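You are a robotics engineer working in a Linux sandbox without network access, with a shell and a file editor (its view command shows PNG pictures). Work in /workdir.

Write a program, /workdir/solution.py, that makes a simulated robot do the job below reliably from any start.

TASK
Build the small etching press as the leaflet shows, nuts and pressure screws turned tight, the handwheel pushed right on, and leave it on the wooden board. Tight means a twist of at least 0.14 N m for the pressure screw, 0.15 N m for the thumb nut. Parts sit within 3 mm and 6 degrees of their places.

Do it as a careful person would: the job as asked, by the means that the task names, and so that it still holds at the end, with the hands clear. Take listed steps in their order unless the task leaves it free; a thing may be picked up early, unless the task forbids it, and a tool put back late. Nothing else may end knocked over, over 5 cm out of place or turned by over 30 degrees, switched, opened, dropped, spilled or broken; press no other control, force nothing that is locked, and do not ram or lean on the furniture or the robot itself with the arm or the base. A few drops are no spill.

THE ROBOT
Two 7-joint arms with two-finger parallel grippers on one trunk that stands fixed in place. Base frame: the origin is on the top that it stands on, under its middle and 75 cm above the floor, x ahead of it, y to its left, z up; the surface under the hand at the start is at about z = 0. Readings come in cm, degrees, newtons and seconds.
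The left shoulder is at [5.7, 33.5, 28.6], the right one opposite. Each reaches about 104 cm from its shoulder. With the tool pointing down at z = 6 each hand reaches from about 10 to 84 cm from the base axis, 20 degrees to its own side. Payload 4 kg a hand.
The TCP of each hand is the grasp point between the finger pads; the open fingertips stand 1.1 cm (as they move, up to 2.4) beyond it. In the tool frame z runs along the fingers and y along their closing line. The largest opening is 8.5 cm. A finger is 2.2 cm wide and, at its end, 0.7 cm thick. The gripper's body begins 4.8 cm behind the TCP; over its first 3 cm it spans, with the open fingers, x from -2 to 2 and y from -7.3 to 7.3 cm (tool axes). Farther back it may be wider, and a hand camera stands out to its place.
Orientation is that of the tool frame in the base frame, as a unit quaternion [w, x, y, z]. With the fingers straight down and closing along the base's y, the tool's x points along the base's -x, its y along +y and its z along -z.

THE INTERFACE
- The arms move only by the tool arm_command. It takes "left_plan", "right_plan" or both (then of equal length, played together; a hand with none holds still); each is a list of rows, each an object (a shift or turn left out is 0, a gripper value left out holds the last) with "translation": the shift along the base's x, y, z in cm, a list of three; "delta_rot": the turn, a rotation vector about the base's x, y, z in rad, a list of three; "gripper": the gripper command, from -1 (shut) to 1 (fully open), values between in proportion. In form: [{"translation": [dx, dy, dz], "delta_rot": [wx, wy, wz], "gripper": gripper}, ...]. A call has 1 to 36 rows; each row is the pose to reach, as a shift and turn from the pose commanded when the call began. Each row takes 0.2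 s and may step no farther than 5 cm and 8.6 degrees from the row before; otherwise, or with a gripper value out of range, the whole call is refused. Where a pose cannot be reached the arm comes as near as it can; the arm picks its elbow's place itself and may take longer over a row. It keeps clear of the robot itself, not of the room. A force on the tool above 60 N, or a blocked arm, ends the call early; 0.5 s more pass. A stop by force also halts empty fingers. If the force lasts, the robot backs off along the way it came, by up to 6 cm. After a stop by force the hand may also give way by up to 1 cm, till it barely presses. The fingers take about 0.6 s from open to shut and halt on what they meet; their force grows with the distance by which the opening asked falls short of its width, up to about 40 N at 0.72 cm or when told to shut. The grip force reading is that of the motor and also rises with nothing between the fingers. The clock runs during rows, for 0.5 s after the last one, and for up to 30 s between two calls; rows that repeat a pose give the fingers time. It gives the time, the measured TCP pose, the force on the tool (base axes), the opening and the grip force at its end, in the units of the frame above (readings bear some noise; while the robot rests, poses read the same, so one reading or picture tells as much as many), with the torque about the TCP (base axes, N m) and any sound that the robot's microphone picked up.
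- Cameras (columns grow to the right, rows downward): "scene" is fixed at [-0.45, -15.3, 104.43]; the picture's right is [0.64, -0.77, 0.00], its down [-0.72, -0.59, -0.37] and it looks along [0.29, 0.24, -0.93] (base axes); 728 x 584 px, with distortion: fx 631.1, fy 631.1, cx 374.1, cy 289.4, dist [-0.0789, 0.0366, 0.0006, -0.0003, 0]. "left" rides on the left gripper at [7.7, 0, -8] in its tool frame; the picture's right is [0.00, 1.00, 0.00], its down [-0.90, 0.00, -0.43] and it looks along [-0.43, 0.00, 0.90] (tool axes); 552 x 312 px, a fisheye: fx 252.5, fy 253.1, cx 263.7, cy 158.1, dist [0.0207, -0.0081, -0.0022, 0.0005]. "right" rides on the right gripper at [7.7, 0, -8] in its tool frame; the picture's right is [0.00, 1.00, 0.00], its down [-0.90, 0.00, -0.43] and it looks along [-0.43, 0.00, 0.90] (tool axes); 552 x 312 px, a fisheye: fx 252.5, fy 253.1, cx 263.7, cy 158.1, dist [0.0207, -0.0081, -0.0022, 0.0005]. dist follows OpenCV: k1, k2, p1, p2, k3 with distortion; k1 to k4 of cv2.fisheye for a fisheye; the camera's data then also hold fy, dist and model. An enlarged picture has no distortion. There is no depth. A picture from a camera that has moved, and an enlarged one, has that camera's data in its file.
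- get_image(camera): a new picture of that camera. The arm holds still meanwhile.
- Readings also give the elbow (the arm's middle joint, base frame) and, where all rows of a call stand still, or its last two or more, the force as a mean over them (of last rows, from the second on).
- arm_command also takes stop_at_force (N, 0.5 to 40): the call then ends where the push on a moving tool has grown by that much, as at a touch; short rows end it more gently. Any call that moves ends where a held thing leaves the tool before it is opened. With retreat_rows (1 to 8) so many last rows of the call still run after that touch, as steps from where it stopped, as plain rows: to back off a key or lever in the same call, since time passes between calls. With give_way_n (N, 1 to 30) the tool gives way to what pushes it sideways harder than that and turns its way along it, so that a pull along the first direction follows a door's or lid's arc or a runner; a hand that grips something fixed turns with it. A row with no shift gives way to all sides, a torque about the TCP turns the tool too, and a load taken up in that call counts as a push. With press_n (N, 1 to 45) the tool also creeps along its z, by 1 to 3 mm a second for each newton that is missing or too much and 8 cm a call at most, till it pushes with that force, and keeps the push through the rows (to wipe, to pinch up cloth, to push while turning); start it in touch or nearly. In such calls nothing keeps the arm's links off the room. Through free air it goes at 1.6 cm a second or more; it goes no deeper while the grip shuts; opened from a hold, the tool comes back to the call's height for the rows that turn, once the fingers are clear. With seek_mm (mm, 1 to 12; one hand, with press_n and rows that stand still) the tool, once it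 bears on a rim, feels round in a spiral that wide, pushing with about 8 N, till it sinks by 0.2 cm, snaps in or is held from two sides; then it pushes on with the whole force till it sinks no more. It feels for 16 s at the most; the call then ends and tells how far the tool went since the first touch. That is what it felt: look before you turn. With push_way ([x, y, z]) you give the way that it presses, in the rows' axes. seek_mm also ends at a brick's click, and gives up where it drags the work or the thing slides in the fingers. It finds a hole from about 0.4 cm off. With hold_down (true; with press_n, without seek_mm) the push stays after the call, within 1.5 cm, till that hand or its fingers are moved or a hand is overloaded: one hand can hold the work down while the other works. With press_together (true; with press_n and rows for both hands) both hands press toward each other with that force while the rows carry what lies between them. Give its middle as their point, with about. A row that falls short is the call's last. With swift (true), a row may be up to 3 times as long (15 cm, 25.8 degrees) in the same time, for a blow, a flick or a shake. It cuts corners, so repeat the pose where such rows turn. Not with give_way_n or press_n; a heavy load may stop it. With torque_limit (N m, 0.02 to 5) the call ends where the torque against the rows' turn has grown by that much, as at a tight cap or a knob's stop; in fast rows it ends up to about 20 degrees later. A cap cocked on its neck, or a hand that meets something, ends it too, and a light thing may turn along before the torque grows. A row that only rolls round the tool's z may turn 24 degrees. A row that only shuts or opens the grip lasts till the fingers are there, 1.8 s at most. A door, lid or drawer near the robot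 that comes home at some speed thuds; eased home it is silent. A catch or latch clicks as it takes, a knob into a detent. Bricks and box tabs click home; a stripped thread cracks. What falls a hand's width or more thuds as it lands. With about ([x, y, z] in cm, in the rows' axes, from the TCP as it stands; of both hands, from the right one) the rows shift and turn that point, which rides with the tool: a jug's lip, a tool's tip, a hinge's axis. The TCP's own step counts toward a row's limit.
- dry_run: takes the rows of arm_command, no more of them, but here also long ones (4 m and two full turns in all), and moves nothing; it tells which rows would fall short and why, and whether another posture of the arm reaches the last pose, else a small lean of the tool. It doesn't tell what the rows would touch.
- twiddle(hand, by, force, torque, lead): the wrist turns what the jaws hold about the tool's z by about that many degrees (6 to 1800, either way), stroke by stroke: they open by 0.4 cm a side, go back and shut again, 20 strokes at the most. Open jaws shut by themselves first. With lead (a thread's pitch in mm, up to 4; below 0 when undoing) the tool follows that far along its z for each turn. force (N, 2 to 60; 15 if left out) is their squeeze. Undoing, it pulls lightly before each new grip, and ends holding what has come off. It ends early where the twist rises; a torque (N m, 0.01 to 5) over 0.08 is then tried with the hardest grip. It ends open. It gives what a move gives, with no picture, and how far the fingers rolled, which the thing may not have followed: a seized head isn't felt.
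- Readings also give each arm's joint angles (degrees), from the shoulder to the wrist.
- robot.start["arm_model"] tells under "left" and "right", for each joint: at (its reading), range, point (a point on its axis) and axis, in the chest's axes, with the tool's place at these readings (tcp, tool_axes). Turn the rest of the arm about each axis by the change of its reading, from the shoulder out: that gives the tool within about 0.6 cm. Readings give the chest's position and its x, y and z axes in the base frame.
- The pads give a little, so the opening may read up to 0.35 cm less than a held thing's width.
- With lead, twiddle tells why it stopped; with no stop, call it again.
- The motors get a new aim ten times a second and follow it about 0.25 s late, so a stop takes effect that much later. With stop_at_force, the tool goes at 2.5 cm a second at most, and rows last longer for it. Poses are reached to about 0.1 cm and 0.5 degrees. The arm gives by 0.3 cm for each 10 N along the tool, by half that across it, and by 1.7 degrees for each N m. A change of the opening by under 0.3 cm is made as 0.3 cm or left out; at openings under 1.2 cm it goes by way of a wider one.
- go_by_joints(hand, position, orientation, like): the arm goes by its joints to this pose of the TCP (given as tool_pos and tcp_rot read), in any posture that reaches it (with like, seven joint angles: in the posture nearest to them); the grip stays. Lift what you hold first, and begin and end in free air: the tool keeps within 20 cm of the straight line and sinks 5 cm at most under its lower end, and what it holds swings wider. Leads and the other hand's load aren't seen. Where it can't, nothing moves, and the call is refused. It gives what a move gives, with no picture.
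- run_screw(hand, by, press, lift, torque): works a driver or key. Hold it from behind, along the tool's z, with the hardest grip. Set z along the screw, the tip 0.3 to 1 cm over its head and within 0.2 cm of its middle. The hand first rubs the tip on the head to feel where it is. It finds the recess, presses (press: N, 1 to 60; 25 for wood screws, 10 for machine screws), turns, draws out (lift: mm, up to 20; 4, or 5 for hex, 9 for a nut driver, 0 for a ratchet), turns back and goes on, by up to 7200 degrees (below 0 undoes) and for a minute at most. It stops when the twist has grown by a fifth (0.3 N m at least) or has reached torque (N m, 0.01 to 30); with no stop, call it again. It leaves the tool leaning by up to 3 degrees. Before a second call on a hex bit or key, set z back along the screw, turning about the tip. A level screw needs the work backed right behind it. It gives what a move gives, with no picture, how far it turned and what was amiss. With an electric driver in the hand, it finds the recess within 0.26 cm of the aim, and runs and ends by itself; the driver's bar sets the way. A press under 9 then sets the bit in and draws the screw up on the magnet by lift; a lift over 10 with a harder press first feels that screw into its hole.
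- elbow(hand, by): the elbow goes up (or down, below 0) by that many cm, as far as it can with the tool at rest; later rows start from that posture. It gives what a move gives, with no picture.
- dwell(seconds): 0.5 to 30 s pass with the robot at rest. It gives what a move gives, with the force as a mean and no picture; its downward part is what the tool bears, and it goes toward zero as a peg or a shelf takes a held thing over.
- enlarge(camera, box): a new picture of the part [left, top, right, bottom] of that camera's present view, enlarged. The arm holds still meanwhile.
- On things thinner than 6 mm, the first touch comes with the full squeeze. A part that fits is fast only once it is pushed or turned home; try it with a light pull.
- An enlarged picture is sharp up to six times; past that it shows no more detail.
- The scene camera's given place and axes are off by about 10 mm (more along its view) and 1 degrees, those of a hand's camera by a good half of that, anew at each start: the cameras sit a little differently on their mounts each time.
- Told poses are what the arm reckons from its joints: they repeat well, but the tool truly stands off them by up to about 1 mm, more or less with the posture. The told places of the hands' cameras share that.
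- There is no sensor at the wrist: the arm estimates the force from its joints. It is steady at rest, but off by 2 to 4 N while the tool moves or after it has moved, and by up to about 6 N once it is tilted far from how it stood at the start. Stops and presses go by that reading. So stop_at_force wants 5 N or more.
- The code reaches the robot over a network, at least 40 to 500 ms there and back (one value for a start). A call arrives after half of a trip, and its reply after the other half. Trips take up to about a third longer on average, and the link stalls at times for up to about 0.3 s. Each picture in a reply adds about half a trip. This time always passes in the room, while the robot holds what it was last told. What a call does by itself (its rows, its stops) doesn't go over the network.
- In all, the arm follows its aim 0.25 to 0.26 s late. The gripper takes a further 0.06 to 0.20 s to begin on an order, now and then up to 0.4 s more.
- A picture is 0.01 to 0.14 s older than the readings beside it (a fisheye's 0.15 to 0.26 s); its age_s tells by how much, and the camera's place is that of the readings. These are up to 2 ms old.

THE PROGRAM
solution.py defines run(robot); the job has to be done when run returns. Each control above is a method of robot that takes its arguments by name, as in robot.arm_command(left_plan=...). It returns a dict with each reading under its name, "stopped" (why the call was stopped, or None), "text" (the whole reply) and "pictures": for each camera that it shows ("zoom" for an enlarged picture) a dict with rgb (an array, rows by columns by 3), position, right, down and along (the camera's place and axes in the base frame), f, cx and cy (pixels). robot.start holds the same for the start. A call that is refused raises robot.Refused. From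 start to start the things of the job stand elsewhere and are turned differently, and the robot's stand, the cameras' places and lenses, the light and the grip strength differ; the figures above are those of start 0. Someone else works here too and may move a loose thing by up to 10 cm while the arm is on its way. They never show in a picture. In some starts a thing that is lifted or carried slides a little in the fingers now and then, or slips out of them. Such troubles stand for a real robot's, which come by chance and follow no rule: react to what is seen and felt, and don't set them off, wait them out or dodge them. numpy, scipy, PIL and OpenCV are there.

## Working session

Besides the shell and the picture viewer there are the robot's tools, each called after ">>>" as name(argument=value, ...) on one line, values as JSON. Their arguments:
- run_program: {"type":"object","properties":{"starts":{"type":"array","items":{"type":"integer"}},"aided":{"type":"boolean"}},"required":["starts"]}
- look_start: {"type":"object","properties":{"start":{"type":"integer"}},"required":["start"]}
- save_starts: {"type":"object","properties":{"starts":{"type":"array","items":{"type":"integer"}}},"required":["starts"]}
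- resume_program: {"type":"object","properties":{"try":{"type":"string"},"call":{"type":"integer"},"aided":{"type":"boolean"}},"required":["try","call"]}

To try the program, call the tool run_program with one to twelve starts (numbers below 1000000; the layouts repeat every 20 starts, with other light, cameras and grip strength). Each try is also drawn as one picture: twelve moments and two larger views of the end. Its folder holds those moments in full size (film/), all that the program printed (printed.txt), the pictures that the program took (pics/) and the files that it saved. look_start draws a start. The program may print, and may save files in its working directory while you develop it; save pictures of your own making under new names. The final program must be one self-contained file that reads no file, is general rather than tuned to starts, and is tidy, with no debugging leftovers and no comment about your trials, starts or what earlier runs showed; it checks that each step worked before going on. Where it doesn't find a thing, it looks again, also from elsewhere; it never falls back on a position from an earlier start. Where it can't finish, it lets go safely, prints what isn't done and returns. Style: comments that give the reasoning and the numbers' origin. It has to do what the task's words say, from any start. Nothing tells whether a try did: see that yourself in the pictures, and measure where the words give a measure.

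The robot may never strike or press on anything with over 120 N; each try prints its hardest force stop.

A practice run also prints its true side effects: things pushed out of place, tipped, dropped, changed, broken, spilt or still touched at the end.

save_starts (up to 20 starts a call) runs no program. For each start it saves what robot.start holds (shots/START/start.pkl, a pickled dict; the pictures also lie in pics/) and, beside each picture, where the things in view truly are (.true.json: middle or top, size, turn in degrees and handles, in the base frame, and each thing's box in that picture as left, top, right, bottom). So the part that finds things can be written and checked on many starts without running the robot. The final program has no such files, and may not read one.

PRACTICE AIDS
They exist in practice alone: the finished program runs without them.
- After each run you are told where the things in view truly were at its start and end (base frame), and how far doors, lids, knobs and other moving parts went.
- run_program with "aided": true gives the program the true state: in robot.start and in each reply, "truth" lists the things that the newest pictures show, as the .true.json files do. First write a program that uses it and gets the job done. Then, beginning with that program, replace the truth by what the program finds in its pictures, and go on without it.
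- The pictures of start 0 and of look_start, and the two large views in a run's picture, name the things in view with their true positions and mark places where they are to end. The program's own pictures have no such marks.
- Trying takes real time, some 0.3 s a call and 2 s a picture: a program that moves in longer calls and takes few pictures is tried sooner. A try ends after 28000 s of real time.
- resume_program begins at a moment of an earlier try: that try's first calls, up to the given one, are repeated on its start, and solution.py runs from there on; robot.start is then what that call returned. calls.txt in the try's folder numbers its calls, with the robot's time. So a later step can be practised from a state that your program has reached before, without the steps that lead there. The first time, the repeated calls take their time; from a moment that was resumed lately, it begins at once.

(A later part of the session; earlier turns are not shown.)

```bash
cd /workdir; cat src/d_vision.py src/e_arm.py
```

```text
# ----------------------------------------------------------------------------------------------
# Vision: a shape is found and measured by laying its edges on those of a picture
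# ----------------------------------------------------------------------------------------------

def camera_pose(data):
    return pose_from(data['position'], [data['right'], data['down'], data['along']])


def tinted(image, colour):
    """Which pixels have this colour. Ratios of the channels don't change with the light;
    the wood lies at about 0.17 (red over green) and 0.26 (green over blue), the cloth near it."""
    red, green, blue = np.moveaxis(np.log(image + 8), -1, 0)
    warm, yellow, bright = red - green, green - blue, image.max(axis=-1)
    grey = (abs(warm) < 0.11) & (abs(yellow) < 0.11)
    return {'brass': (yellow > 0.58) | (bright > 245) & (warm < 0.1) & (image[..., 1] > 240),
            'steel': grey & (bright > 90),
            'black': grey & (bright < 150) | (bright < 45),
            'brown': (warm > yellow + 0.08) & (warm < 0.75),
            'red': warm > yellow + 0.5,
            'green': warm < -0.1}[colour]


class Picture:
    """An enlarged (so undistorted) picture from a hand's camera."""

    def __init__(self, data, pose):
        self.pose = pose
        self.focal = data['f']
        self.centre = np.array([data['cx'], data['cy']])
        self.image = cv2.GaussianBlur(data['rgb'].astype(np.float32), (0, 0), 0.9)
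        self.size = np.array(self.image.shape[1::-1])

    def pixels(self, in_camera):
        return self.centre + self.focal * in_camera[..., :2] / np.maximum(in_camera[..., 2:], 0.1)

    def project(self, points):
        return self.pixels(apply(inv(self.pose), points))

    def on_level(self, pixels, level):
        """Where the rays through these pixels meet a level."""
        rays = np.insert((np.asarray(pixels, float) - self.centre) / self.focal, 2, 1, axis=-1)
        rays = rays @ self.pose[:3, :3].T
        return self.pose[:3, 3] + rays * (level - self.pose[2, 3]) / rays[..., 2:]

    def covers(self, pixels, margin=5):
        return ((pixels > margin) & (pixels < self.size - margin)).all(axis=-1)

    def sample(self, pixels):
        return cv2.remap(self.image, pixels.astype(np.float32), None, cv2.INTER_LINEAR,
                         borderMode=cv2.BORDER_REPLICATE)

    def nearest_edges(self, pixels, along, reach):
        """Across each model edge: how many pixels off the picture's edge lies, and its weight."""
        across = along[:, ::-1] * (-1, 1)
        step = max(0.5, reach / 20)
        steps = np.arange(-reach - 2 * step, reach + 2.01 * step, step)
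        line = pixels[:, None] + steps[None, :, None] * across[:, None]
        colours = sum(self.sample(line + k * along[:, None]) for k in (-2, 0, 2)) / 3
        slope = np.linalg.norm(colours[:, 2:] - colours[:, :-2], axis=2) / (2 * step)
        before, here, after = slope[:, :-2], slope[:, 1:-1], slope[:, 2:]
        # Past 12 levels a pixel an edge is beyond doubt, so from there on nearness decides.
        merit = ((here >= after) & (here > before)) * np.minimum(here, 12 + 0.1 * here)
        merit = merit * np.exp(-(steps[2:-2] / reach) ** 2)
        best = np.arange(len(pixels)), merit.argmax(axis=1)
        bend = np.minimum(before[best] - 2 * here[best] + after[best], -1e-6)
        offset = steps[2:-2][best[1]] + step * 0.5 * (before[best] - after[best]) / bend
        # Grain and soft shadows stay under about 2.5 levels a pixel.
        weight = np.clip((here[best] - 2.5) / 6, 0, 1) * (merit[best] > 0)
        return across, np.where(weight > 0, offset, 0), weight


def edges_in(picture, shape, in_camera, screens, most):
    """The shape's edge points that the picture shows: points, pixels and directions."""
    eye = inv(in_camera)[:3, 3]
    shown = shape.seen_from(eye, most)
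    for screen, screen_pose in screens:
        to_screen = inv(screen_pose) @ picture.pose @ in_camera
        shown = shown[~screen.hides(apply(to_screen, shape.points[shown]), apply(to_screen, eye))]
    points = shape.points[shown]
    seen = apply(in_camera, points)
    pixels = picture.pixels(seen)
    along = picture.pixels(apply(in_camera, points + 0.01 * shape.ways[shown])) - pixels
    length = np.linalg.norm(along, axis=1)
    # An edge seen end on has no direction in the picture.
    keep = picture.covers(pixels) & (length > 0.002 * picture.focal / np.maximum(seen[:, 2], 0.1))
    return points[keep], pixels[keep], along[keep] / length[keep, None]


def adjust(shape, picture, in_camera, spread, reach, screens):
    """Robust least squares for the unknowns x of in_camera(x), the shape's pose in the camera.

    spread says how far each unknown may be expected from 0, and reach how many pixels the edges
    may be off at first. Gives x and the share of the edge points that then match.
    """
    spread = np.asarray(spread, float)
    x = np.zeros(len(spread))
    for reach in [r for r in reach * 0.6 ** np.arange(8) if r > 3.2] + [3, 2.5, 2.5]:
        points, pixels, along = edges_in(picture, shape, in_camera(x), screens, 500)
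        if len(points) < 12:
            return x, 0.0
        across, offset, weight = picture.nearest_edges(pixels, along, reach)
        moved = [picture.pixels(apply(in_camera(x + 1e-3 * unit), points)) - pixels
                 for unit in np.eye(len(x))]
        slope = 1e3 * (np.array(moved) * across).sum(axis=2).T
        step = np.zeros(len(x))
        for _ in range(6):
            # Neighbouring points share their errors, so four of them count as one.
            trust = weight / (1 + ((slope @ step - offset) / (reach / 3)) ** 2) / 4
            firmness = slope.T @ (slope * trust[:, None]) + np.diag(spread ** -2)
            step = np.linalg.solve(firmness, slope.T @ (trust * offset) - x / spread ** 2)
        x = x + step
    # The shapes are true to about 0.02 cm, which in a close picture is more than a pixel.
    near = max(1.2, 0.025 * picture.focal / norm(in_camera(x)[:3, 3]))
    return x, float(np.mean(np.minimum(1, 2 * weight) * (abs(slope @ step - offset) < near)))


def plan_view(picture, colour, level, centre, half, cell):
    """A level square as the picture shows it: its edges, with doubled angles so that they have
    no sign, and where it has the colour."""
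    line = np.arange(-round(half / cell), round(half / cell) + 1) * cell
    xs, ys = np.meshgrid(centre[0] + line, centre[1] + line)
    pixels = picture.project(np.dstack([xs, ys, np.full_like(xs, level)]))
    image = cv2.GaussianBlur(picture.sample(pixels), (0, 0), 0.6)
    gx, gy = (cv2.Sobel(image, cv2.CV_32F, *way, scale=1 / 8) for way in ((1, 0), (0, 1)))
    field = np.dstack([(gx * gx - gy * gy).sum(2), 2 * (gx * gy).sum(2)])
    # Saturating at about 7 levels a cell makes faint and glaring edges count alike.
    field /= np.linalg.norm(field, axis=2, keepdims=True) + 7 ** 2
    field = np.dstack([field, tinted(image, colour)])
    return np.float32(field * picture.covers(pixels, 2)[..., None])


def scan(picture, shape, stances, middle, half, cell, keep=3):
    """The likeliest poses within a square, best first. A stance is a pose at x = y = 0."""
    span, pad = math.ceil(half / cell), math.ceil(1.5 * shape.radius / cell) + 2
    eye, middle = picture.pose[:3, 3], np.array(middle[:2])
    level = apply(stances[0], shape.inner)[:, 2].mean()
    field = plan_view(picture, shape.colour, level, middle, (span + pad) * cell, cell)
    if field[..., 2].sum() * cell ** 2 < 0.5:
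        return []

    def flat(points):
        rays = apply(pose, points) - eye
        return (eye[:2] + rays[:, :2] * (level - eye[2]) / rays[:, 2:] - middle) / cell

    scores = []
    for stance in stances:
        pose = shift(*middle) @ stance
        shown = shape.seen_from(apply(inv(pose), eye), 120)
        spots = flat(np.vstack([shape.points[shown], shape.inner]))
        ways = flat(shape.points[shown] + 0.01 * shape.ways[shown]) - spots[:len(shown)]
        angle = 2 * np.arctan2(ways[:, 1], ways[:, 0])
        # The edges make up two thirds of the score and the colour one third.
        weights = np.vstack([np.c_[-np.cos(angle), -np.sin(angle), 0 * angle] / len(angle),
                             np.tile([0, 0, 0.5 / len(shape.inner)], (len(shape.inner), 1))])
        cells = np.clip(np.round(spots).astype(int) + pad, 0, 2 * pad)
        low, high = cells.min(axis=0), cells.max(axis=0)
        stencil = np.zeros((*(high - low + 1)[::-1], 3), np.float32)
        np.add.at(stencil, tuple((cells - low).T[::-1]), weights)
        part = field[low[1]:high[1] + 2 * span + 1, low[0]:high[0] + 2 * span + 1]
        scores.append(cv2.matchTemplate(np.ascontiguousarray(part), stencil, cv2.TM_CCORR))
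    best, which = np.max(scores, axis=0), np.argmax(scores, axis=0)
    apart = 2 * round(0.4 / cell) + 1
    peaks = np.argwhere(best >= cv2.dilate(best, np.ones((apart, apart))))
    peaks = peaks[np.argsort(-best[tuple(peaks.T)])[:keep]]
    return [(float(best[row, column]),
             shift(*middle + (np.array([column, row]) - span) * cell) @ stances[which[row, column]])
            for row, column in peaks]


# ----------------------------------------------------------------------------------------------
# An arm: its kinematics, its gripper's bulk, its moves and its camera
# ----------------------------------------------------------------------------------------------

DOWN = turn(y=180)  # fingers down, closing along y, with the camera on the side of -x
WIDEST = 8.5
MOST_LEAN = 61  # degrees: any flatter, and the wrist would sweep over the parts at under 4 cm


def tool_pose(x, y, z, yaw=0.0):
    return shift(x, y, z) @ turn(z=yaw) @ DOWN


def lean_of(tool):
    return tilt_of(tool @ DOWN)


def tip_depth(opening):
    """The fingertips beyond the TCP: they swing on 5.75 cm links, and stand at 1.1 when open."""
    return 1.1 + math.sqrt(5.75 ** 2 - (opening / 2 - 0.55) ** 2) - 4.4


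def finger_solids(opening):
    half, tip = opening / 2, tip_depth(opening)
    pad = box((-1.1, 1.1), (half, half + .7), (tip - 3.75, tip))
    backing = slab((-.7, .7), [(half + .7, tip - .1), (half + 1.4, tip - .8),
                               (half + 1.4, tip - 3.75), (half + .7, tip - 3.75)])
    links = slab((-1.95, 1.95), [(half + .1, tip - 3.9), (half + 1.5, tip - 3.75), (half + 3.1, tip - 5),
                                 (half + 3.1, tip - 6.5), (3.5, -9), (.7, -7)])
    # The outer knuckles stay 6.3 out even when the fingers are shut.
    out, back = 6.3 + 0.08 * opening, -6.3 - 0.28 * opening
    knuckle = slab((-1, 1), [(half + 3.1, tip - 4.8), (out, back + .6), (out, back - .6), (3, -9), (half + 2, tip - 5)])
    return mirrored([pad, backing, links, knuckle], 1)


@functools.cache
def hand_shape(opening):
    """The fingers, the gripper's body, the wrist, the camera and the sensor head on the wrist."""
    return Shape('black', finger_solids(opening) + [
        box((-2, 2), (-3.7, 3.7), (-7.8, -4.8)), lathe([(-7.8, 3.8), (-14, 3.8)], sides=12),
        lathe([(-14, 4.7), (-33, 4.7)], sides=12), box((3, 9.4), (-1.8, 1.8), (-10, -6.4)),
        box((3, 7.6), (-4.5, 4.5), (-19, -15))], step=1.0)


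class Mishap(Exception):
    """A part has slipped or a move went wrong; the step is begun again."""


class Arm:
    def __init__(self, robot, side):
        self.robot, self.side = robot, side
        self.holding = 0.0  # the width of the part in the fingers
        self.note(robot.start)
        self.lens = robot.start['pictures'][side]
        self.mount = inv(self.pose) @ camera_pose(self.lens)
        model = robot.start['arm_model'][side]
        chest = pose_from(robot.start['chest position'], robot.start['chest axes'])
        self.pivots = apply(chest, model['point'])
        self.axes = np.array(model['axis']) @ chest[:3, :3].T
        self.home = chest @ pose_from(model['tcp'], model['tool_axes'])
        self.home_joints, self.limits = np.array(model['at']), np.array(model['range'])
        self.shoulder = self.pivots[1]

    def note(self, reply):
        def read(name):
            return np.array(reply[f'{self.side}_{name}'], float)

        self.pose = shift(*read('tool_pos'))
        self.pose[:3, :3] = Rotation.from_quat(np.roll(read('tcp_rot'), -1)).as_matrix()
        self.joints, self.force = read('joint angles'), read('force')
        self.opening = float(read('opening'))
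        self.reply = reply
        if self.opening < self.holding - 0.35:
            self.holding = 0.0
            raise Mishap('a part slipped')
        return reply

    # Kinematics

    def forward(self, joints):
        """The tool's pose, and how it shifts (cm) and turns (rad) per rad of each joint."""
        moved, pivots, axes = np.eye(4), [], []
        for pivot, axis, angle in zip(self.pivots, self.axes, joints - self.home_joints):
            pivots.append(apply(moved, pivot))
            axes.append(moved[:3, :3] @ axis)
            moved = moved @ shift(*pivot) @ turn(*axis * angle) @ shift(*-pivot)
        pose = moved @ self.home
        return pose, np.hstack([np.cross(axes, pose[:3, 3] - np.array(pivots)), axes]).T

    def solve(self, pose):
        """The joints for a pose with the elbow straight up (joint 3 at 0), or None."""
        wrist = apply(pose, (0, 0, -31)) - self.shoulder
        # An upper arm of 42 and a forearm of 31.4 cm, folded by 143 to 16 degrees, span this.
        span = norm(wrist)
        if not 25.4 < span < 72.7:
            return None
        bend = 180 - math.degrees(math.acos((42 ** 2 + 31.4 ** 2 - span ** 2) / (2 * 42 * 31.4)))
        lift = math.degrees(math.acos(wrist[2] / span) - math.asin(31.4 * math.sin(math.radians(bend)) / span))
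        heading = math.degrees(math.atan2(wrist[1], wrist[0]))
        joints = np.array([heading * np.sign(self.axes[0, 2]), lift, 0, bend, 0, 180 - lift - bend, 0])
        joints[6] = turn_of(inv(self.forward(joints)[0]) @ pose)[2] * np.sign(self.axes[6] @ self.home[:3, 2])
        for _ in range(25):
            reached, slopes = self.forward(joints)
            miss = np.r_[pose[:3, 3] - reached[:3, 3], np.radians(turn_of(pose @ inv(reached)))]
            if norm(miss[:3]) < 0.02 and norm(miss[3:]) < 0.001:
                joints = wrap(joints)
                spare = np.minimum(joints - self.limits[:, 0], self.limits[:, 1] - joints)
                return joints if spare.min() > 1.5 and spare[6] > 8 else None
            slopes[:, 2] = 0
            step = np.degrees(np.linalg.lstsq(slopes, miss, rcond=None)[0])
            joints = joints + step / max(1, abs(step).max() / 20)
        return None

    # Moves

    def off(self, goal):
        """How far the tool is from a pose, with 3 degrees counting as 1 cm."""
        return norm((self.pose - goal)[:3, 3]) + norm(turn_of(inv(goal) @ self.pose)) / 3

    def rows_to(self, goal, step, spin=0.0):
        """Rows along the straight line; spin says which way round the vertical the tool goes."""
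        way = goal[:3, 3] - self.pose[:3, 3]
        rest = turn_of(turn(z=-spin) @ goal @ inv(self.pose))
        count = max(1, math.ceil(norm(way) / step), math.ceil((abs(spin) + norm(rest)) / 8))
        return [{'translation': list(way * part),
                 'delta_rot': list(np.radians(turn_of(turn(z=spin * part) @ turn(*rest * part))))}
                for part in np.arange(1, count + 1) / count]

    def play(self, rows, opening=None, **options):
        if opening is not None:
            rows = [{**row, 'gripper': min(1.0, 2 * opening / WIDEST - 1)} for row in rows]
        return self.note(self.robot.arm_command(**{f'{self.side}_plan': rows}, **options))

    def move(self, goal, opening=None, step=3.0, spin=0.0, **options):
        """Gives why the move was stopped, or None."""
        rows = self.rows_to(goal, step, spin)
        while len(rows) > 35:
            stopped = self.play(rows[:35], opening, **options)['stopped']
            if stopped:
                return stopped
            spin *= 1 - 35 / len(rows)
            rows = self.rows_to(goal, step, spin)
        return self.play(rows + rows[-1:], opening, **options)['stopped']

    def settle(self, goal, within, way=(0, 0, 1)):
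        """The joints stick by about 0.05 cm, so the last bit across the way is asked for again.
        Whether the tool got near the pose at all."""
        for _ in range(3):
            stopped, miss = self.move(goal), (self.pose - goal)[:3, 3]
            if stopped or norm(np.cross(miss, way)) < within and norm(miss) < 0.12:
                break
        return not stopped and self.off(goal) < 0.7

    def grip(self, opening):
        self.holding = 0.0
        self.play([{}] * 3, opening)
        return self.opening

    def twiddle(self, by, pitch, torque):
        """Gives how many degrees the fingers rolled, and whether they ended at that twist.
        They squeeze all they can: a light grip slips before the twist is felt to rise."""
        self.holding = 0.0
        reply = self.note(self.robot.twiddle(hand=self.side, by=by, force=60, torque=torque, lead=pitch))
        return abs(reply['fingers rolled']), 'torque asked for' in reply['text']

    def go_by_joints(self, pose, joints):
        """Whether the robot found a way."""
        quaternion = np.roll(Rotation.from_matrix(pose[:3, :3]).as_quat(), 1)
        try:
            self.note(self.robot.go_by_joints(hand=self.side, position=list(pose[:3, 3]),
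                                              orientation=list(quaternion), like=list(joints)))
        except self.robot.Refused:
            return False
        return True

    # The camera

    def look(self, points):
        """An enlarged picture that takes in these points. The fisheye is nearly equidistant."""
        rays = apply(inv(self.pose @ self.mount), points)
        off = np.hypot(rays[:, :1], rays[:, 1:2]) + 1e-9
        pixels = self.lens['f'] * np.arctan2(off, rays[:, 2:]) * rays[:, :2] / off
        pixels += self.lens['cx'], self.lens['cy']
        size = np.array(self.lens['rgb'].shape[1::-1])
        corners = np.clip(pixels.min(0), 0, size - 30), np.clip(pixels.max(0), 30, size)
        reply = self.robot.enlarge(camera=self.side, box=[int(v) for v in np.ravel(corners)])
        picture = Picture(reply['pictures']['zoom'], self.pose @ self.mount)
        picture.tool, picture.fingers = self.pose, Bulk(finger_solids(self.opening))
        return picture
```

```bash
cd /workdir; cat src/e_kinds.py; sed -n 1,200p src/f_bench.py
```

```text
# ----------------------------------------------------------------------------------------------
# How each kind of part lies about and is gripped
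# ----------------------------------------------------------------------------------------------

class Grip:
    """The tool's pose on a part: closing along the part's y turned by yaw, leaning about that line,
    with the fingertips so far past a point. The pads meet the part a little above their tips."""

    def __init__(self, width, point, yaw=0.0, lean=0.0, roll=0.0, past=0.0):
        self.width, self.lean, self.past = width, lean, past
        self.pose = (turn(x=roll) @ shift(*point) @ turn(z=yaw) @ turn(y=lean)
                     @ shift(z=tip_depth(width) - past) @ DOWN)


def pinches(width, point, yaw):
    """Grips from all round, for a part that has fallen over. At a lean of 45 degrees the corner
    of a fingertip stands 0.8 below its middle, so the tips can't always pass the point."""
    return [Grip(width, point, yaw + flip, lean, past=past)
            for past in (0.4, 0.2, 0.0, -0.15) for flip in (0, 180) for lean in range(0, 360, 5)]


def turns(axis, step, *others):
    rounds = [turn(**{axis: angle}) for angle in range(0, 360, step)]
    return rounds + [other @ pose for other in others for pose in rounds]


def grounded(shape, pose):
    """The pose moved up or down till the shape stands on the level 0."""
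    return shift(z=-apply(pose, shape.corners)[:, 2].min()) @ pose


class Kind:
    """turns leave the part the same. It lies on a bare top in one of the attitudes; it is laid out
    in its holder, so high above the board, or else in one of the first two."""

    def __init__(self, name, shape, count, turns, grips, attitudes, pinches=(), holder=None, height=0.0):
        self.name, self.shape, self.count, self.turns = name, shape, count, turns
        self.grips, self.pinches, self.holder = grips, pinches or grips, holder
        self.rests = [grounded(shape, pose) for pose in attitudes]
        self.stowed = [shift(z=height)] if holder else self.rests[:2]

    def askew(self, pose, other):
        """By how many degrees one pose has to be tipped to stand like the other."""
        return min(tilt_of(pose @ each @ inv(other)) for each in self.turns)

    def stances(self, rest, level, cell):
        """So many that the rim moves by about three cells from one to the next."""
        period = next(angle for angle in (30, 60, 180, 360) if any(
            np.allclose(turn(z=angle) @ rest, rest @ each, atol=1e-4) for each in self.turns))
        count = math.ceil(math.radians(period) * self.shape.radius / (3.2 * cell))
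        return [shift(z=level) @ turn(z=k * period / count) @ rest for k in range(count)]


UPRIGHT, HALF_ROUND, UPSIDE_DOWN = np.eye(4), turn(z=180), turn(y=180)


def roller_kind(name, shape, count, radius, *flips):
    """The fingertips reach 0.6 or more below the axis."""
    grips = [Grip(2 * radius, (0, 0, -min(1.0, radius - 0.2)), yaw) for yaw in (0, 180)]
    others = [Grip(2 * radius, (x, 0, 0), yaw, lean, past=0.3)
              for x in (0, -2.5, 2.5) for yaw in (0, 180) for lean in (0, -20, 20)]
    return Kind(name, shape, count, turns('x', 10, *flips), grips, [UPRIGHT], others,
                cradle_shape(radius), radius + 0.7)


# Larger things come first: they are the surer finds and rule out false ones in their place.
KINDS = {kind.name: kind for kind in [
    Kind('bed', BED, 1, turns('z', 180), [Grip(1.2, (0, 8.4, .6), yaw) for yaw in (0, 180)], [UPRIGHT],
         holder=holder_shape([(0, 4), (4.6, 5.4), (0, 1.15)]), height=1.2),
    roller_kind('upper roller', UPPER_ROLLER, 1, 1.8),
    roller_kind('lower roller', LOWER_ROLLER, 1, 1.4, HALF_ROUND),
    roller_kind('guide roller', GUIDE_ROLLER, 2, .8, HALF_ROUND),
    Kind('handwheel', WHEEL, 1, turns('x', 60, HALF_ROUND),
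         [Grip(8.0, (-.4, 0, -.6), 180, roll=roll) for roll in range(-30, 30, 10)],
         [UPRIGHT, turn(x=30), turn(y=90)], pinches(8.0, (0, 0, 0), 0),
         holder_shape([(.7, 1.3), (0, 3), (0, 2.2)]), 4.0),
    Kind('bridge', BRIDGE, 2, turns('z', 180, UPSIDE_DOWN), [Grip(7.4, (0, 0, -.3))], [UPRIGHT, turn(y=90)],
         pinches(7.4, (0, 0, 0), 0) + pinches(1.8, (0, 0, 0), 90),
         holder_shape([(0, 1.3), (1.15, 1.65), (0, .65)], [(1, 1.3), (1.15, 1.65), (0, 1.1)]), 1.1),
    # Lying, a screw rests on its knob alone or on its knob and its tip.
    Kind('pressure screw', SCREW, 2, turns('z', 30), [Grip(2.9, (0, 0, 3.5), 15)],
         [turn(x=tilt) @ turn(z=15) for tilt in (73.5, 90)], pinches(2.9, (0, 0, 4.0), 15),
         holder_shape([(.5, 1), (0, .5), (0, 2)], [(0, .75), (.5, 1), (0, 2)]), 0.0),
    Kind('bearing block', BLOCK, 4, turns('z', 180),
         [Grip(1.65, (0, 0, -.55 + .02 * abs(lean)), 90, lean) for lean in (0, -10, 10, -20, 20)],
         [UPRIGHT, UPSIDE_DOWN, turn(y=90), turn(x=90)], pinches(1.65, (0, 0, 0), 90) + pinches(3.2, (0, 0, 0), 0)),
    Kind('thumb nut', NUT, 4, turns('z', 30), [Grip(2.03, (0, 0, .35), 15)],
         [UPRIGHT, UPSIDE_DOWN, turn(x=90) @ turn(z=15)], pinches(2.03, (0, 0, .85), 15))]}

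# An upper block is held by its top 0.65 only, since the roller's barrel stands right beside it.
TOP_GRIP = Grip(1.65, (0, 0, -.15), 90, 180)


class Part:
    def __init__(self, kind, pose):
        self.kind, self.shape, self.pose = kind, kind.shape, pose


# ----------------------------------------------------------------------------------------------
# The bench: where the frame, the board and the loose parts are, and how the hands get about
# ----------------------------------------------------------------------------------------------

TRAVEL = 21.0  # the TCP's height on the way: the press stands 13.2 high, the wheel hangs 5 below


class GiveUp(Exception):
    """The job can't go on."""


def fit(shape, picture, pose, spread, reach, screens=(), pivot=None):
    """The pose that suits the picture best, and the share of the edges that match then.

    spread is how far it may shift along and turn about the axes of pivot (else its own), and
    reach how many cm its edges may be off.
    """
    pivot = pose if pivot is None else pivot
    to_camera, from_pivot = inv(picture.pose), inv(pivot) @ pose
    reach = reach * picture.focal / norm(apply(to_camera, pivot[:3, 3]))
    by, match = adjust(shape, picture, lambda x: to_camera @ nudged(pivot, x) @ from_pivot, spread,
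                       min(reach, 30), [(picture.fingers, picture.tool), *screens])
    # Squared up, since rounding errors would triple each time a result is fitted again.
    pose = nudged(pivot, by) @ from_pivot
    return pose_from(pose[:3, 3], pose[:3, :3].T), match


def best_of(fits):
    return max(fits, key=lambda found: found[1], default=(None, 0.0))


def padded(shape, pose, margin):
    return apply(pose, shape.bounds + margin * np.sign(shape.bounds - shape.bounds.mean(axis=0)))


def green_patches(picture):
    """The middles of the largest green patches, in pixels."""
    mask = cv2.morphologyEx(np.uint8(tinted(picture.image, 'green')), cv2.MORPH_OPEN, np.ones((5, 5)))
    _, _, stats, middles = cv2.connectedComponentsWithStats(mask)
    return middles[1:][np.argsort(-stats[1:, cv2.CC_STAT_AREA])[:3]]


class Bench:
    def __init__(self, robot):
        self.robot = robot
        self.arms = [Arm(robot, 'left'), Arm(robot, 'right')]
        self.frame = self.board = self.busy = None
        self.loose = []  # parts, with their poses in the base frame
        self.built = []  # parts, with their poses in the frame
        self.holders = []  # the kind that each is for, and its pose
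        self.phantoms = []  # places where a close look did not bear out a find

    def other(self, arm):
        return self.arms[arm is self.arms[0]]

    @staticmethod
    def upright(arm, x, y, z, wrist=0.0):
        """The pose there with the fingers down and the last joint at about this angle."""
        heading = math.degrees(math.atan2(y - arm.shoulder[1], x - arm.shoulder[0]))
        return tool_pose(x, y, z, heading + 180 + wrist)

    def parking(self, arm):
        """High, and swung out to its own side, where the other arm never comes."""
        x, y = arm.shoulder[:2] + (14, 29 * np.sign(arm.shoulder[1]))
        return self.upright(arm, x, y, 32)

    def swing(self, arm, goal, opening=None):
        """To a pose in free air, in a straight line, winding the last joint the way it can go."""
        joints = None if goal is None else arm.solve(goal)
        if joints is None:
            raise Mishap('a pose is out of reach')
        spin = ((joints - arm.joints) * arm.axes[:, 2])[::2].sum()
        if arm.move(goal, opening, 4.0, spin + wrap(turn_of(goal @ inv(arm.pose))[2] - spin)):
            raise Mishap('the way is blocked')
        # The robot shares each turn among its joints. Left so, the elbow wanders round by and by
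        # till a joint is at its end.
        if arm.off(goal) > 1 or abs(arm.joints - joints).max() > 20:
            if arm.off(goal) > 1 or abs(arm.joints - joints).max() > 70: log('joints', arm.side, goal @ inv(DOWN), arm.joints, joints.round(), arm.off(goal))
            if not arm.go_by_joints(goal, joints):
                arm.note(self.robot.elbow(hand=arm.side, by=20))
                arm.move(goal)

    def wake(self):
        for arm in self.arms:
            arm.move(shift(z=max(0, 32 - arm.pose[2, 3])) @ arm.pose, WIDEST)
            if not arm.go_by_joints(self.parking(arm), arm.solve(self.parking(arm))):
                self.park(arm)

    def frame_in(self, picture, near, half, yaws):
        """The frame as one picture shows it. A raw camera may be off by 1 cm and 1 degree."""
        stances = [shift(z=BOARD + z) @ turn(z=yaw) for yaw in yaws for z in range(-2, 3)]
        guesses = scan(picture, FRAME, stances, near, half, 0.15, keep=2)
        return best_of(fit(FRAME, picture, guess, [1, 1, 1, 2, 2, 2], 0.7) for _, guess in guesses)

    def find_frame(self, arm):
        """A first, rough place of the frame: the big green thing."""
        side = np.sign(arm.shoulder[1])
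        for x, y in ((32, 5), (32, -20), (34, 20)):
            self.swing(arm, tool_pose(x, y * side, 32))
            wide = arm.look(box((x - 18, x + 18), (y * side - 40, y * side + 40), (0, 5)))
            for pixel in green_patches(wide):
                near = wide.on_level(pixel, 4)
                picture = arm.look(box((-12, 12), (-12, 12), (-3, 6)) + near)
                pose, match = self.frame_in(picture, near, 3.5, range(-90, 90, 5))
                if match > 0.55:
                    self.frame = shift(*pose[:2, 3], BOARD) @ turn(z=yaw_of(pose))
                    return
        raise GiveUp('the frame is not to be seen')

    def calibrate(self, arm):
        """The camera's true seat on the hand is the one with which the frame, seen from all
        round, always stands level at one place on the board. Whether that seat was found."""
        pictures = []
        for wrist, aside in itertools.product((120, 0, -120), (-7, 7)):
            # Views from off the middle tell a turned camera from a turned frame.
            self.swing(arm, self.upright(arm, *self.frame[:2, 3], 22, wrist) @ shift(-2, aside))
            pictures.append(arm.look(apply(self.frame, box((-8.5, 8.5), (-11, 11), (0, 10)))))
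        return self.reconcile(arm, pictures)

    def reconcile(self, arm, pictures):
        def misfit(x):
            # A single view gives the frame's middle to about 0.03 cm and its turn to 0.12 degrees;
            # the camera sits within about 1 cm and 1 degree of where it is said to.
            back = inv(shift(x[6], x[7], BOARD + 5) @ turn(z=x[8]))
            errors = [back @ nudged(camera, x) @ seen @ shift(z=5) for camera, seen in views]
            return np.concatenate([x[:6]] + [np.r_[e[:3, 3] / 0.03, turn_of(e) / 0.12] for e in errors])

        yaws = yaw_of(self.frame) + np.arange(-6, 7, 3)
        finds = [self.frame_in(picture, self.frame[:2, 3], 4.5, yaws) for picture in pictures]
        # The views that fit at once bring the camera so near its seat that the others fit too.
        for _ in range(3):
            views = [(picture.pose, inv(picture.pose) @ pose)
                     for picture, (pose, match) in zip(pictures, finds) if match > 0.7]
            log('cal', np.array([match for _, match in finds]))
            if len(views) < 2:
                return False
            best = least_squares(misfit, np.r_[np.zeros(6), self.frame[:2, 3], yaw_of(self.frame)],
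                                 loss='soft_l1', f_scale=2)
            arm.mount = nudged(arm.mount, best.x)
            self.frame = shift(*best.x[6:8], BOARD) @ turn(z=best.x[8])
            log('calib', arm.side, best.x, np.sqrt(np.mean(best.fun ** 2)))
            if len(views) == len(pictures):
                break
            for picture in pictures:
                picture.pose = picture.tool @ arm.mount
            finds = [fit(FRAME, picture, self.frame, [.3, .3, .3, 1, 1, 1], 0.5) for picture in pictures]
        return len(views) >= 5 and np.sqrt(np.mean(best.fun ** 2)) < 3

    def track_frame(self, arm, screens=()):
        """Sets the frame's pose right from where the camera is. Whether it could be seen."""
        picture = arm.look(padded(FRAME, self.frame, 1))

        def fitted(guess, reach):
            hiding = [(part.shape, guess @ part.pose) for part in self.built] + list(screens)
            return fit(FRAME, picture, guess, [.3, .3, .03, .1, .1, .5], reach, hiding)

        pose, match = fitted(self.frame, 0.25)
        for half, turned in ((3, 12), (12, 60)):
            if match > (0.7 if half < 5 else 0.55):
                break
            if half > 5:
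                # It isn't where it was: someone may have moved it.
                picture = arm.look(padded(FRAME, self.frame, half))
            stances = [shift(z=BOARD) @ turn(z=yaw_of(self.frame) + yaw) for yaw in range(-turned, turned + 1, 3)]
            guesses = scan(picture, FRAME, stances, self.frame[:2, 3], half, 0.14)
            pose, match = best_of([(pose, match)] + [fitted(guess, 0.4) for _, guess in guesses])
        log('frame', *[picture] * (match < 0.7), FRAME, pose, match)
        if match > 0.55:
            self.frame = pose
        return match > 0.55

    def find_board(self, arm):
        self.swing(arm, self.raised(arm, shift(*self.frame[:2, 3], 0) @ HALF_ROUND @ DOWN, 34))
        picture = arm.look(apply(self.frame, box((-18, 18), (-44, 44), (0, 0))))
        stances = [shift(z=BOARD) @ turn(z=yaw_of(self.frame) + yaw) for yaw in range(-20, 21)]
        pose, match = best_of(fit(PLANK, picture, guess, [1, 1, .01, .01, .01, 1], 1)
                              for _, guess in scan(picture, PLANK, stances, self.frame[:2, 3], 10, 0.3))
        log('board', picture, PLANK, pose, match)
        if match > 0.6:
            self.board = pose
        return match > 0.6

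    # Finding the loose parts

    def things(self, but=None):
        """The frame and the parts, as shapes with their poses."""
        return ([(FRAME, self.frame)] + [(p.shape, self.frame @ p.pose) for p in self.built if p is not but]
                + [(p.shape, p.pose) for p in self.loose if p is not but])

    def obstacles(self, but=None):
        return self.things(but) + [(kind.holder, pose) for kind, pose in self.holders]

    def level(self, point):
        """The height of the board or the table under this point."""
        on_board = PLANK.distance(apply(inv(self.board), [[*point[:2], BOARD / 2]]))[0] < 0
        return BOARD if on_board else 0.0

    def floor(self, point):
        """The height on which a part would lie there: between the cheeks, the base or the bed."""
        x, y, _ = abs(apply(inv(self.frame), point))
```

```bash
cd /workdir; sed -n 200,400p src/f_bench.py
```

```text
        x, y, _ = abs(apply(inv(self.frame), point))
        if x > 5 or y > 9:
            return self.level(point)
        return BOARD + (4.6 if any(part.shape is BED for part in self.built) else 0.8)

    def rests(self, kind, near, half):
        """How a part may lie in a square. The holders are known after the first look round."""
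        if not self.holders:
            return kind.stowed
        offs = [abs(pose[:2, 3] - near[:2]).max() for each, pose in self.holders if each is kind]
        in_holder = kind.holder and (len(offs) < kind.count or min(offs) < half)
        return kind.stowed * bool(in_holder) + kind.rests

    def taken(self, shape, pose, but=None):
        """Whether a known thing fills a good part of that place."""
        def within(inner, inner_pose, outer, outer_pose, margin):
            return (norm((inner_pose - outer_pose)[:3, 3]) < 20 and
                    (outer.distance(apply(inv(outer_pose) @ inner_pose, inner.inner)) < margin).mean() > 0.1)

        return (any(within(shape, pose, *thing, 0.1) for thing in self.things(but))
                or any(within(kind.holder, at, shape, pose, -0.05) for kind, at in self.holders))

    def identify(self, kind, picture, near, half, but=None):
        """The pose of a part of this kind near a point (or None), and how well it fits. Of its
        rests, that one wins which explains the most edge: a plainer outline often fits a richer one."""
        cell = max(norm(picture.pose[:3, 3] - near) / 300, kind.shape.radius / 45)
        others = [(shape, pose) for shape, pose in self.things(but)
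                  if norm(pose[:3, 3] - near) < shape.radius + kind.shape.radius + 4]
        finds = []
        for number, rest in enumerate(self.rests(kind, near, half)):
            stances = kind.stances(rest, self.floor(near), cell)
            for score, guess in scan(picture, kind.shape, stances, near, half, cell, keep=2):
                pivot = shift(*apply(guess, kind.shape.bounds.mean(axis=0)))
                pose, match = fit(kind.shape, picture, guess, [.3, .3, .03, .3, .3, 5], 3 * cell, others, pivot)
                likely = 1.1 if number == 0 else 1
                if 0.3 < match < 0.65 and self.holders:
                    # A part that has fallen may lean on a holder.
                    tipped = fit(kind.shape, picture, pose, [.5, .5, .4, 12, 12, 8], 0.6, others, pivot)
                    if tipped[1] > max(0.75, match + 0.15):
                        (pose, match), likely = tipped, 0.8
                shown = len(kind.shape.seen_from(apply(inv(pose), picture.pose[:3, 3])))
                if match > 0.45 and match + score > 1.2 and not self.taken(kind.shape, pose, but):
                    finds.append(((pose, match + score), (match + score - 1) * shown * likely))
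        return best_of(finds)[0] or (None, 0.0)

    def missing(self, kind):
        return kind.count - sum(part.kind is kind for part in self.built + self.loose)

    def overview(self, x, y, yaw):
        """A picture of 32 by 32 cm round this point of the board, and the middles of six tiles of
        11 cm in it: within one of those a part looks about the same."""
        middle = self.board @ shift(x, y)
        above = shift(*middle[:2, 3], 30) @ turn(z=yaw_of(middle) + yaw) @ DOWN @ shift(3)
        arm = min(self.arms, key=lambda arm: norm(above[:2, 3] - arm.shoulder[:2]) + 15 * (arm is not self.busy))
        self.travel(arm, self.raised(arm, above, 0), WIDEST)
        picture = arm.look(apply(middle, box((-16, 16), (-16, 16), (0, 1))))
        log('survey', picture)
        return [(picture, tile) for tile in apply(middle, box((-11, 0, 11), (-5.5, 5.5), (0,)))]

    def search(self, kind, tiles):
        """Adds what is missing of this kind to the loose parts, as far as the tiles show it."""
        cell, guesses, spots = max(0.12, kind.shape.radius / 35), [], []
        for picture, tile in tiles:
            for level, rest in itertools.product({self.level(tile), self.floor(tile)}, self.rests(kind, tile, 6)):
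                guesses += [(score, pose[:3, 3], picture) for score, pose
                            in scan(picture, kind.shape, kind.stances(rest, level, cell), tile, 6, cell)
                            if score > 0.55 and not any(norm(pose[:2, 3] - spot[:2]) < 1.5 for spot in self.phantoms)
                            and not self.taken(kind.shape, pose)]
        for _, near, picture in sorted(guesses, key=lambda guess: -guess[0]):
            if not any(other is picture and norm(near - spot) < 2 for other, spot in spots):
                spots.append((picture, near))
        finds = [self.identify(kind, picture, near, 2) for picture, near in spots[:3 * self.missing(kind) + 6]]
        for pose, merit in sorted(finds, key=lambda found: -found[1]):
            if self.missing(kind) and merit and not self.taken(kind.shape, pose):
                self.loose.append(Part(kind, pose))
        log('search', kind.name, self.missing(kind), *[p.pose for p in self.loose if p.kind is kind])

    def survey(self, *kinds):
        """Looks afresh for the loose parts of these kinds till all are found: on the board, there
        again from the other side, and on the table round it."""
        self.loose, along = [part for part in self.loose if part.kind not in kinds], (33, 11, -11, -33)
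        for spots in ([(0, y, 180) for y in along], [(0, y, 0) for y in along[::-1]],
                      [(0, 55, 180)] + [(-22, y, 180) for y in along] + [(0, -55, 180)]):
            tiles = [tile for spot in spots for tile in self.overview(*spot)]
            for kind in filter(self.missing, kinds):
                self.search(kind, tiles)
            if not any(map(self.missing, kinds)):
                return
        self.phantoms = []

    # Getting about

    def room(self, arm, tool, opening, things):
        """The least gap between the hand and these things, the table and the robot."""
        hand = hand_shape(round(opening, 1))
        spots = apply(tool, np.vstack([hand.points, hand.corners]))
        # Behind the board the leaflet stands, leaning back by 30 degrees.
        behind = 16.5 + 0.55 * spots[:, 2] - apply(inv(self.board), spots)[:, 0]
        # The robot keeps a hand 7 cm from an arm's foot and 9.5 from its shoulder and the trunk.
        posts = [np.hypot(*(spots[:, :2] - each.shoulder[:2]).T)
                 - np.where((spots[:, 2] > 20) & (each is not arm), 9.5, 7) for each in self.arms]
        posts.append(np.hypot(*spots[:, :2].T) - 9.5)
        # With the hand leaning far, the forearm comes down beside the wrist and wants room too.
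        gaps = [spots[:, 2].min() - self.level(tool[:3, 3]), behind.min(),
                np.min(posts) - max(0, lean_of(tool) - 20) / 10]
        for shape, pose in things:
            if norm(pose[:3, 3] - tool[:3, 3]) < shape.radius + 14:
                gaps.append(shape.distance(apply(inv(pose), spots)).min())
                gaps.append(hand.distance(apply(inv(tool) @ pose, shape.points[::7])).min())
        return min(gaps)

    def raised(self, arm, pose, by):
        """The pose so much higher, and as far toward the frame as it takes to be in reach."""
        pose = shift(z=by) @ pose
        way = (self.frame[:2, 3] - pose[:2, 3]) / (norm(self.frame[:2, 3] - pose[:2, 3]) + 1e-9)
        for step in np.arange(0, 25, 1.5):
            moved = shift(*way * step) @ pose
            if arm.solve(moved) is not None and (
                    self.board is None or self.room(arm, moved, WIDEST, []) > 0):
                return moved
        return None

    def aloft(self, arm, pose):
        return self.raised(arm, pose, max(0, TRAVEL - pose[2, 3]))

    def rise(self, arm):
        if arm.pose[2, 3] < TRAVEL - 0.5:
            goal = self.aloft(arm, arm.pose)
            if arm.move(shift(z=TRAVEL - arm.pose[2, 3]) @ arm.pose if goal is None else goal):
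                raise Mishap('the way up is blocked')

    def park(self, arm):
        self.rise(arm)
        self.swing(arm, self.parking(arm), WIDEST)

    def reach(self, arm, goal, opening=None):
        """Up, across and down to a pose."""
        if goal is None:
            raise Mishap('a place is out of reach')
        self.rise(arm)
        self.swing(arm, self.aloft(arm, goal), opening)
        if goal[2, 3] < TRAVEL and arm.move(goal):
            raise Mishap('the way down is blocked')

    def travel(self, arm, goal, opening=None):
        """The same, with the other arm parked."""
        if self.busy not in (None, arm):
            self.park(self.busy)
        self.busy = arm
        self.reach(arm, goal, opening)

    def view(self, arm, shape, pose, but=None, earlier=()):
        """Brings the camera above a shape, on the side from which the most of it shows, and well
        away from the earlier camera poses."""
        middle = apply(pose, shape.bounds.mean(axis=0))

        def merit(tool):
            eye = (tool @ arm.mount)[:3, 3]
            points = apply(pose, shape.points[shape.seen_from(apply(inv(pose), eye), 60)])
            hidden = [other.hides(apply(inv(at), points), apply(inv(at), eye)) for other, at in self.things(but)
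                      if norm(at[:3, 3] - middle) < 15]
            return (-np.any(hidden, axis=0).mean() - norm(turn_of(tool @ inv(arm.pose))) / 1800
                    - norm(tool[:2, 3] - middle[:2]) / 30 - sum(norm(eye - pose[:3, 3]) < 10 for pose in earlier))

        # At 17 the fingertips clear the finished press by 2.7 cm.
        tools = [self.raised(arm, tool_pose(*middle[:2], 17, yaw) @ shift(-3), 0) for yaw in range(0, 360, 45)]
        self.travel(arm, max((tool for tool in tools if tool is not None), key=merit, default=None), WIDEST)

    def strain(self, arm, tool, openings, things, least):
        """How ill a pose suits the arm: by lean, by joints near their ends and by lack of room.
        None if it can't be taken, or leaves less room than least."""
        lean = lean_of(tool)
        joints = arm.solve(tool) if lean < MOST_LEAN else None
        if joints is None or arm.solve(shift(z=3) @ tool) is None:
            return None
        room = min(self.room(arm, tool, opening, things) for opening in openings)
        if room < least or self.aloft(arm, tool) is None:
            return None
        return (lean / 10 + max(0, abs(joints[3] - 90) - 40) / 12 + max(0, abs(joints[6]) - 120) / 30
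                + 3 * max(0, 0.6 - room))
```

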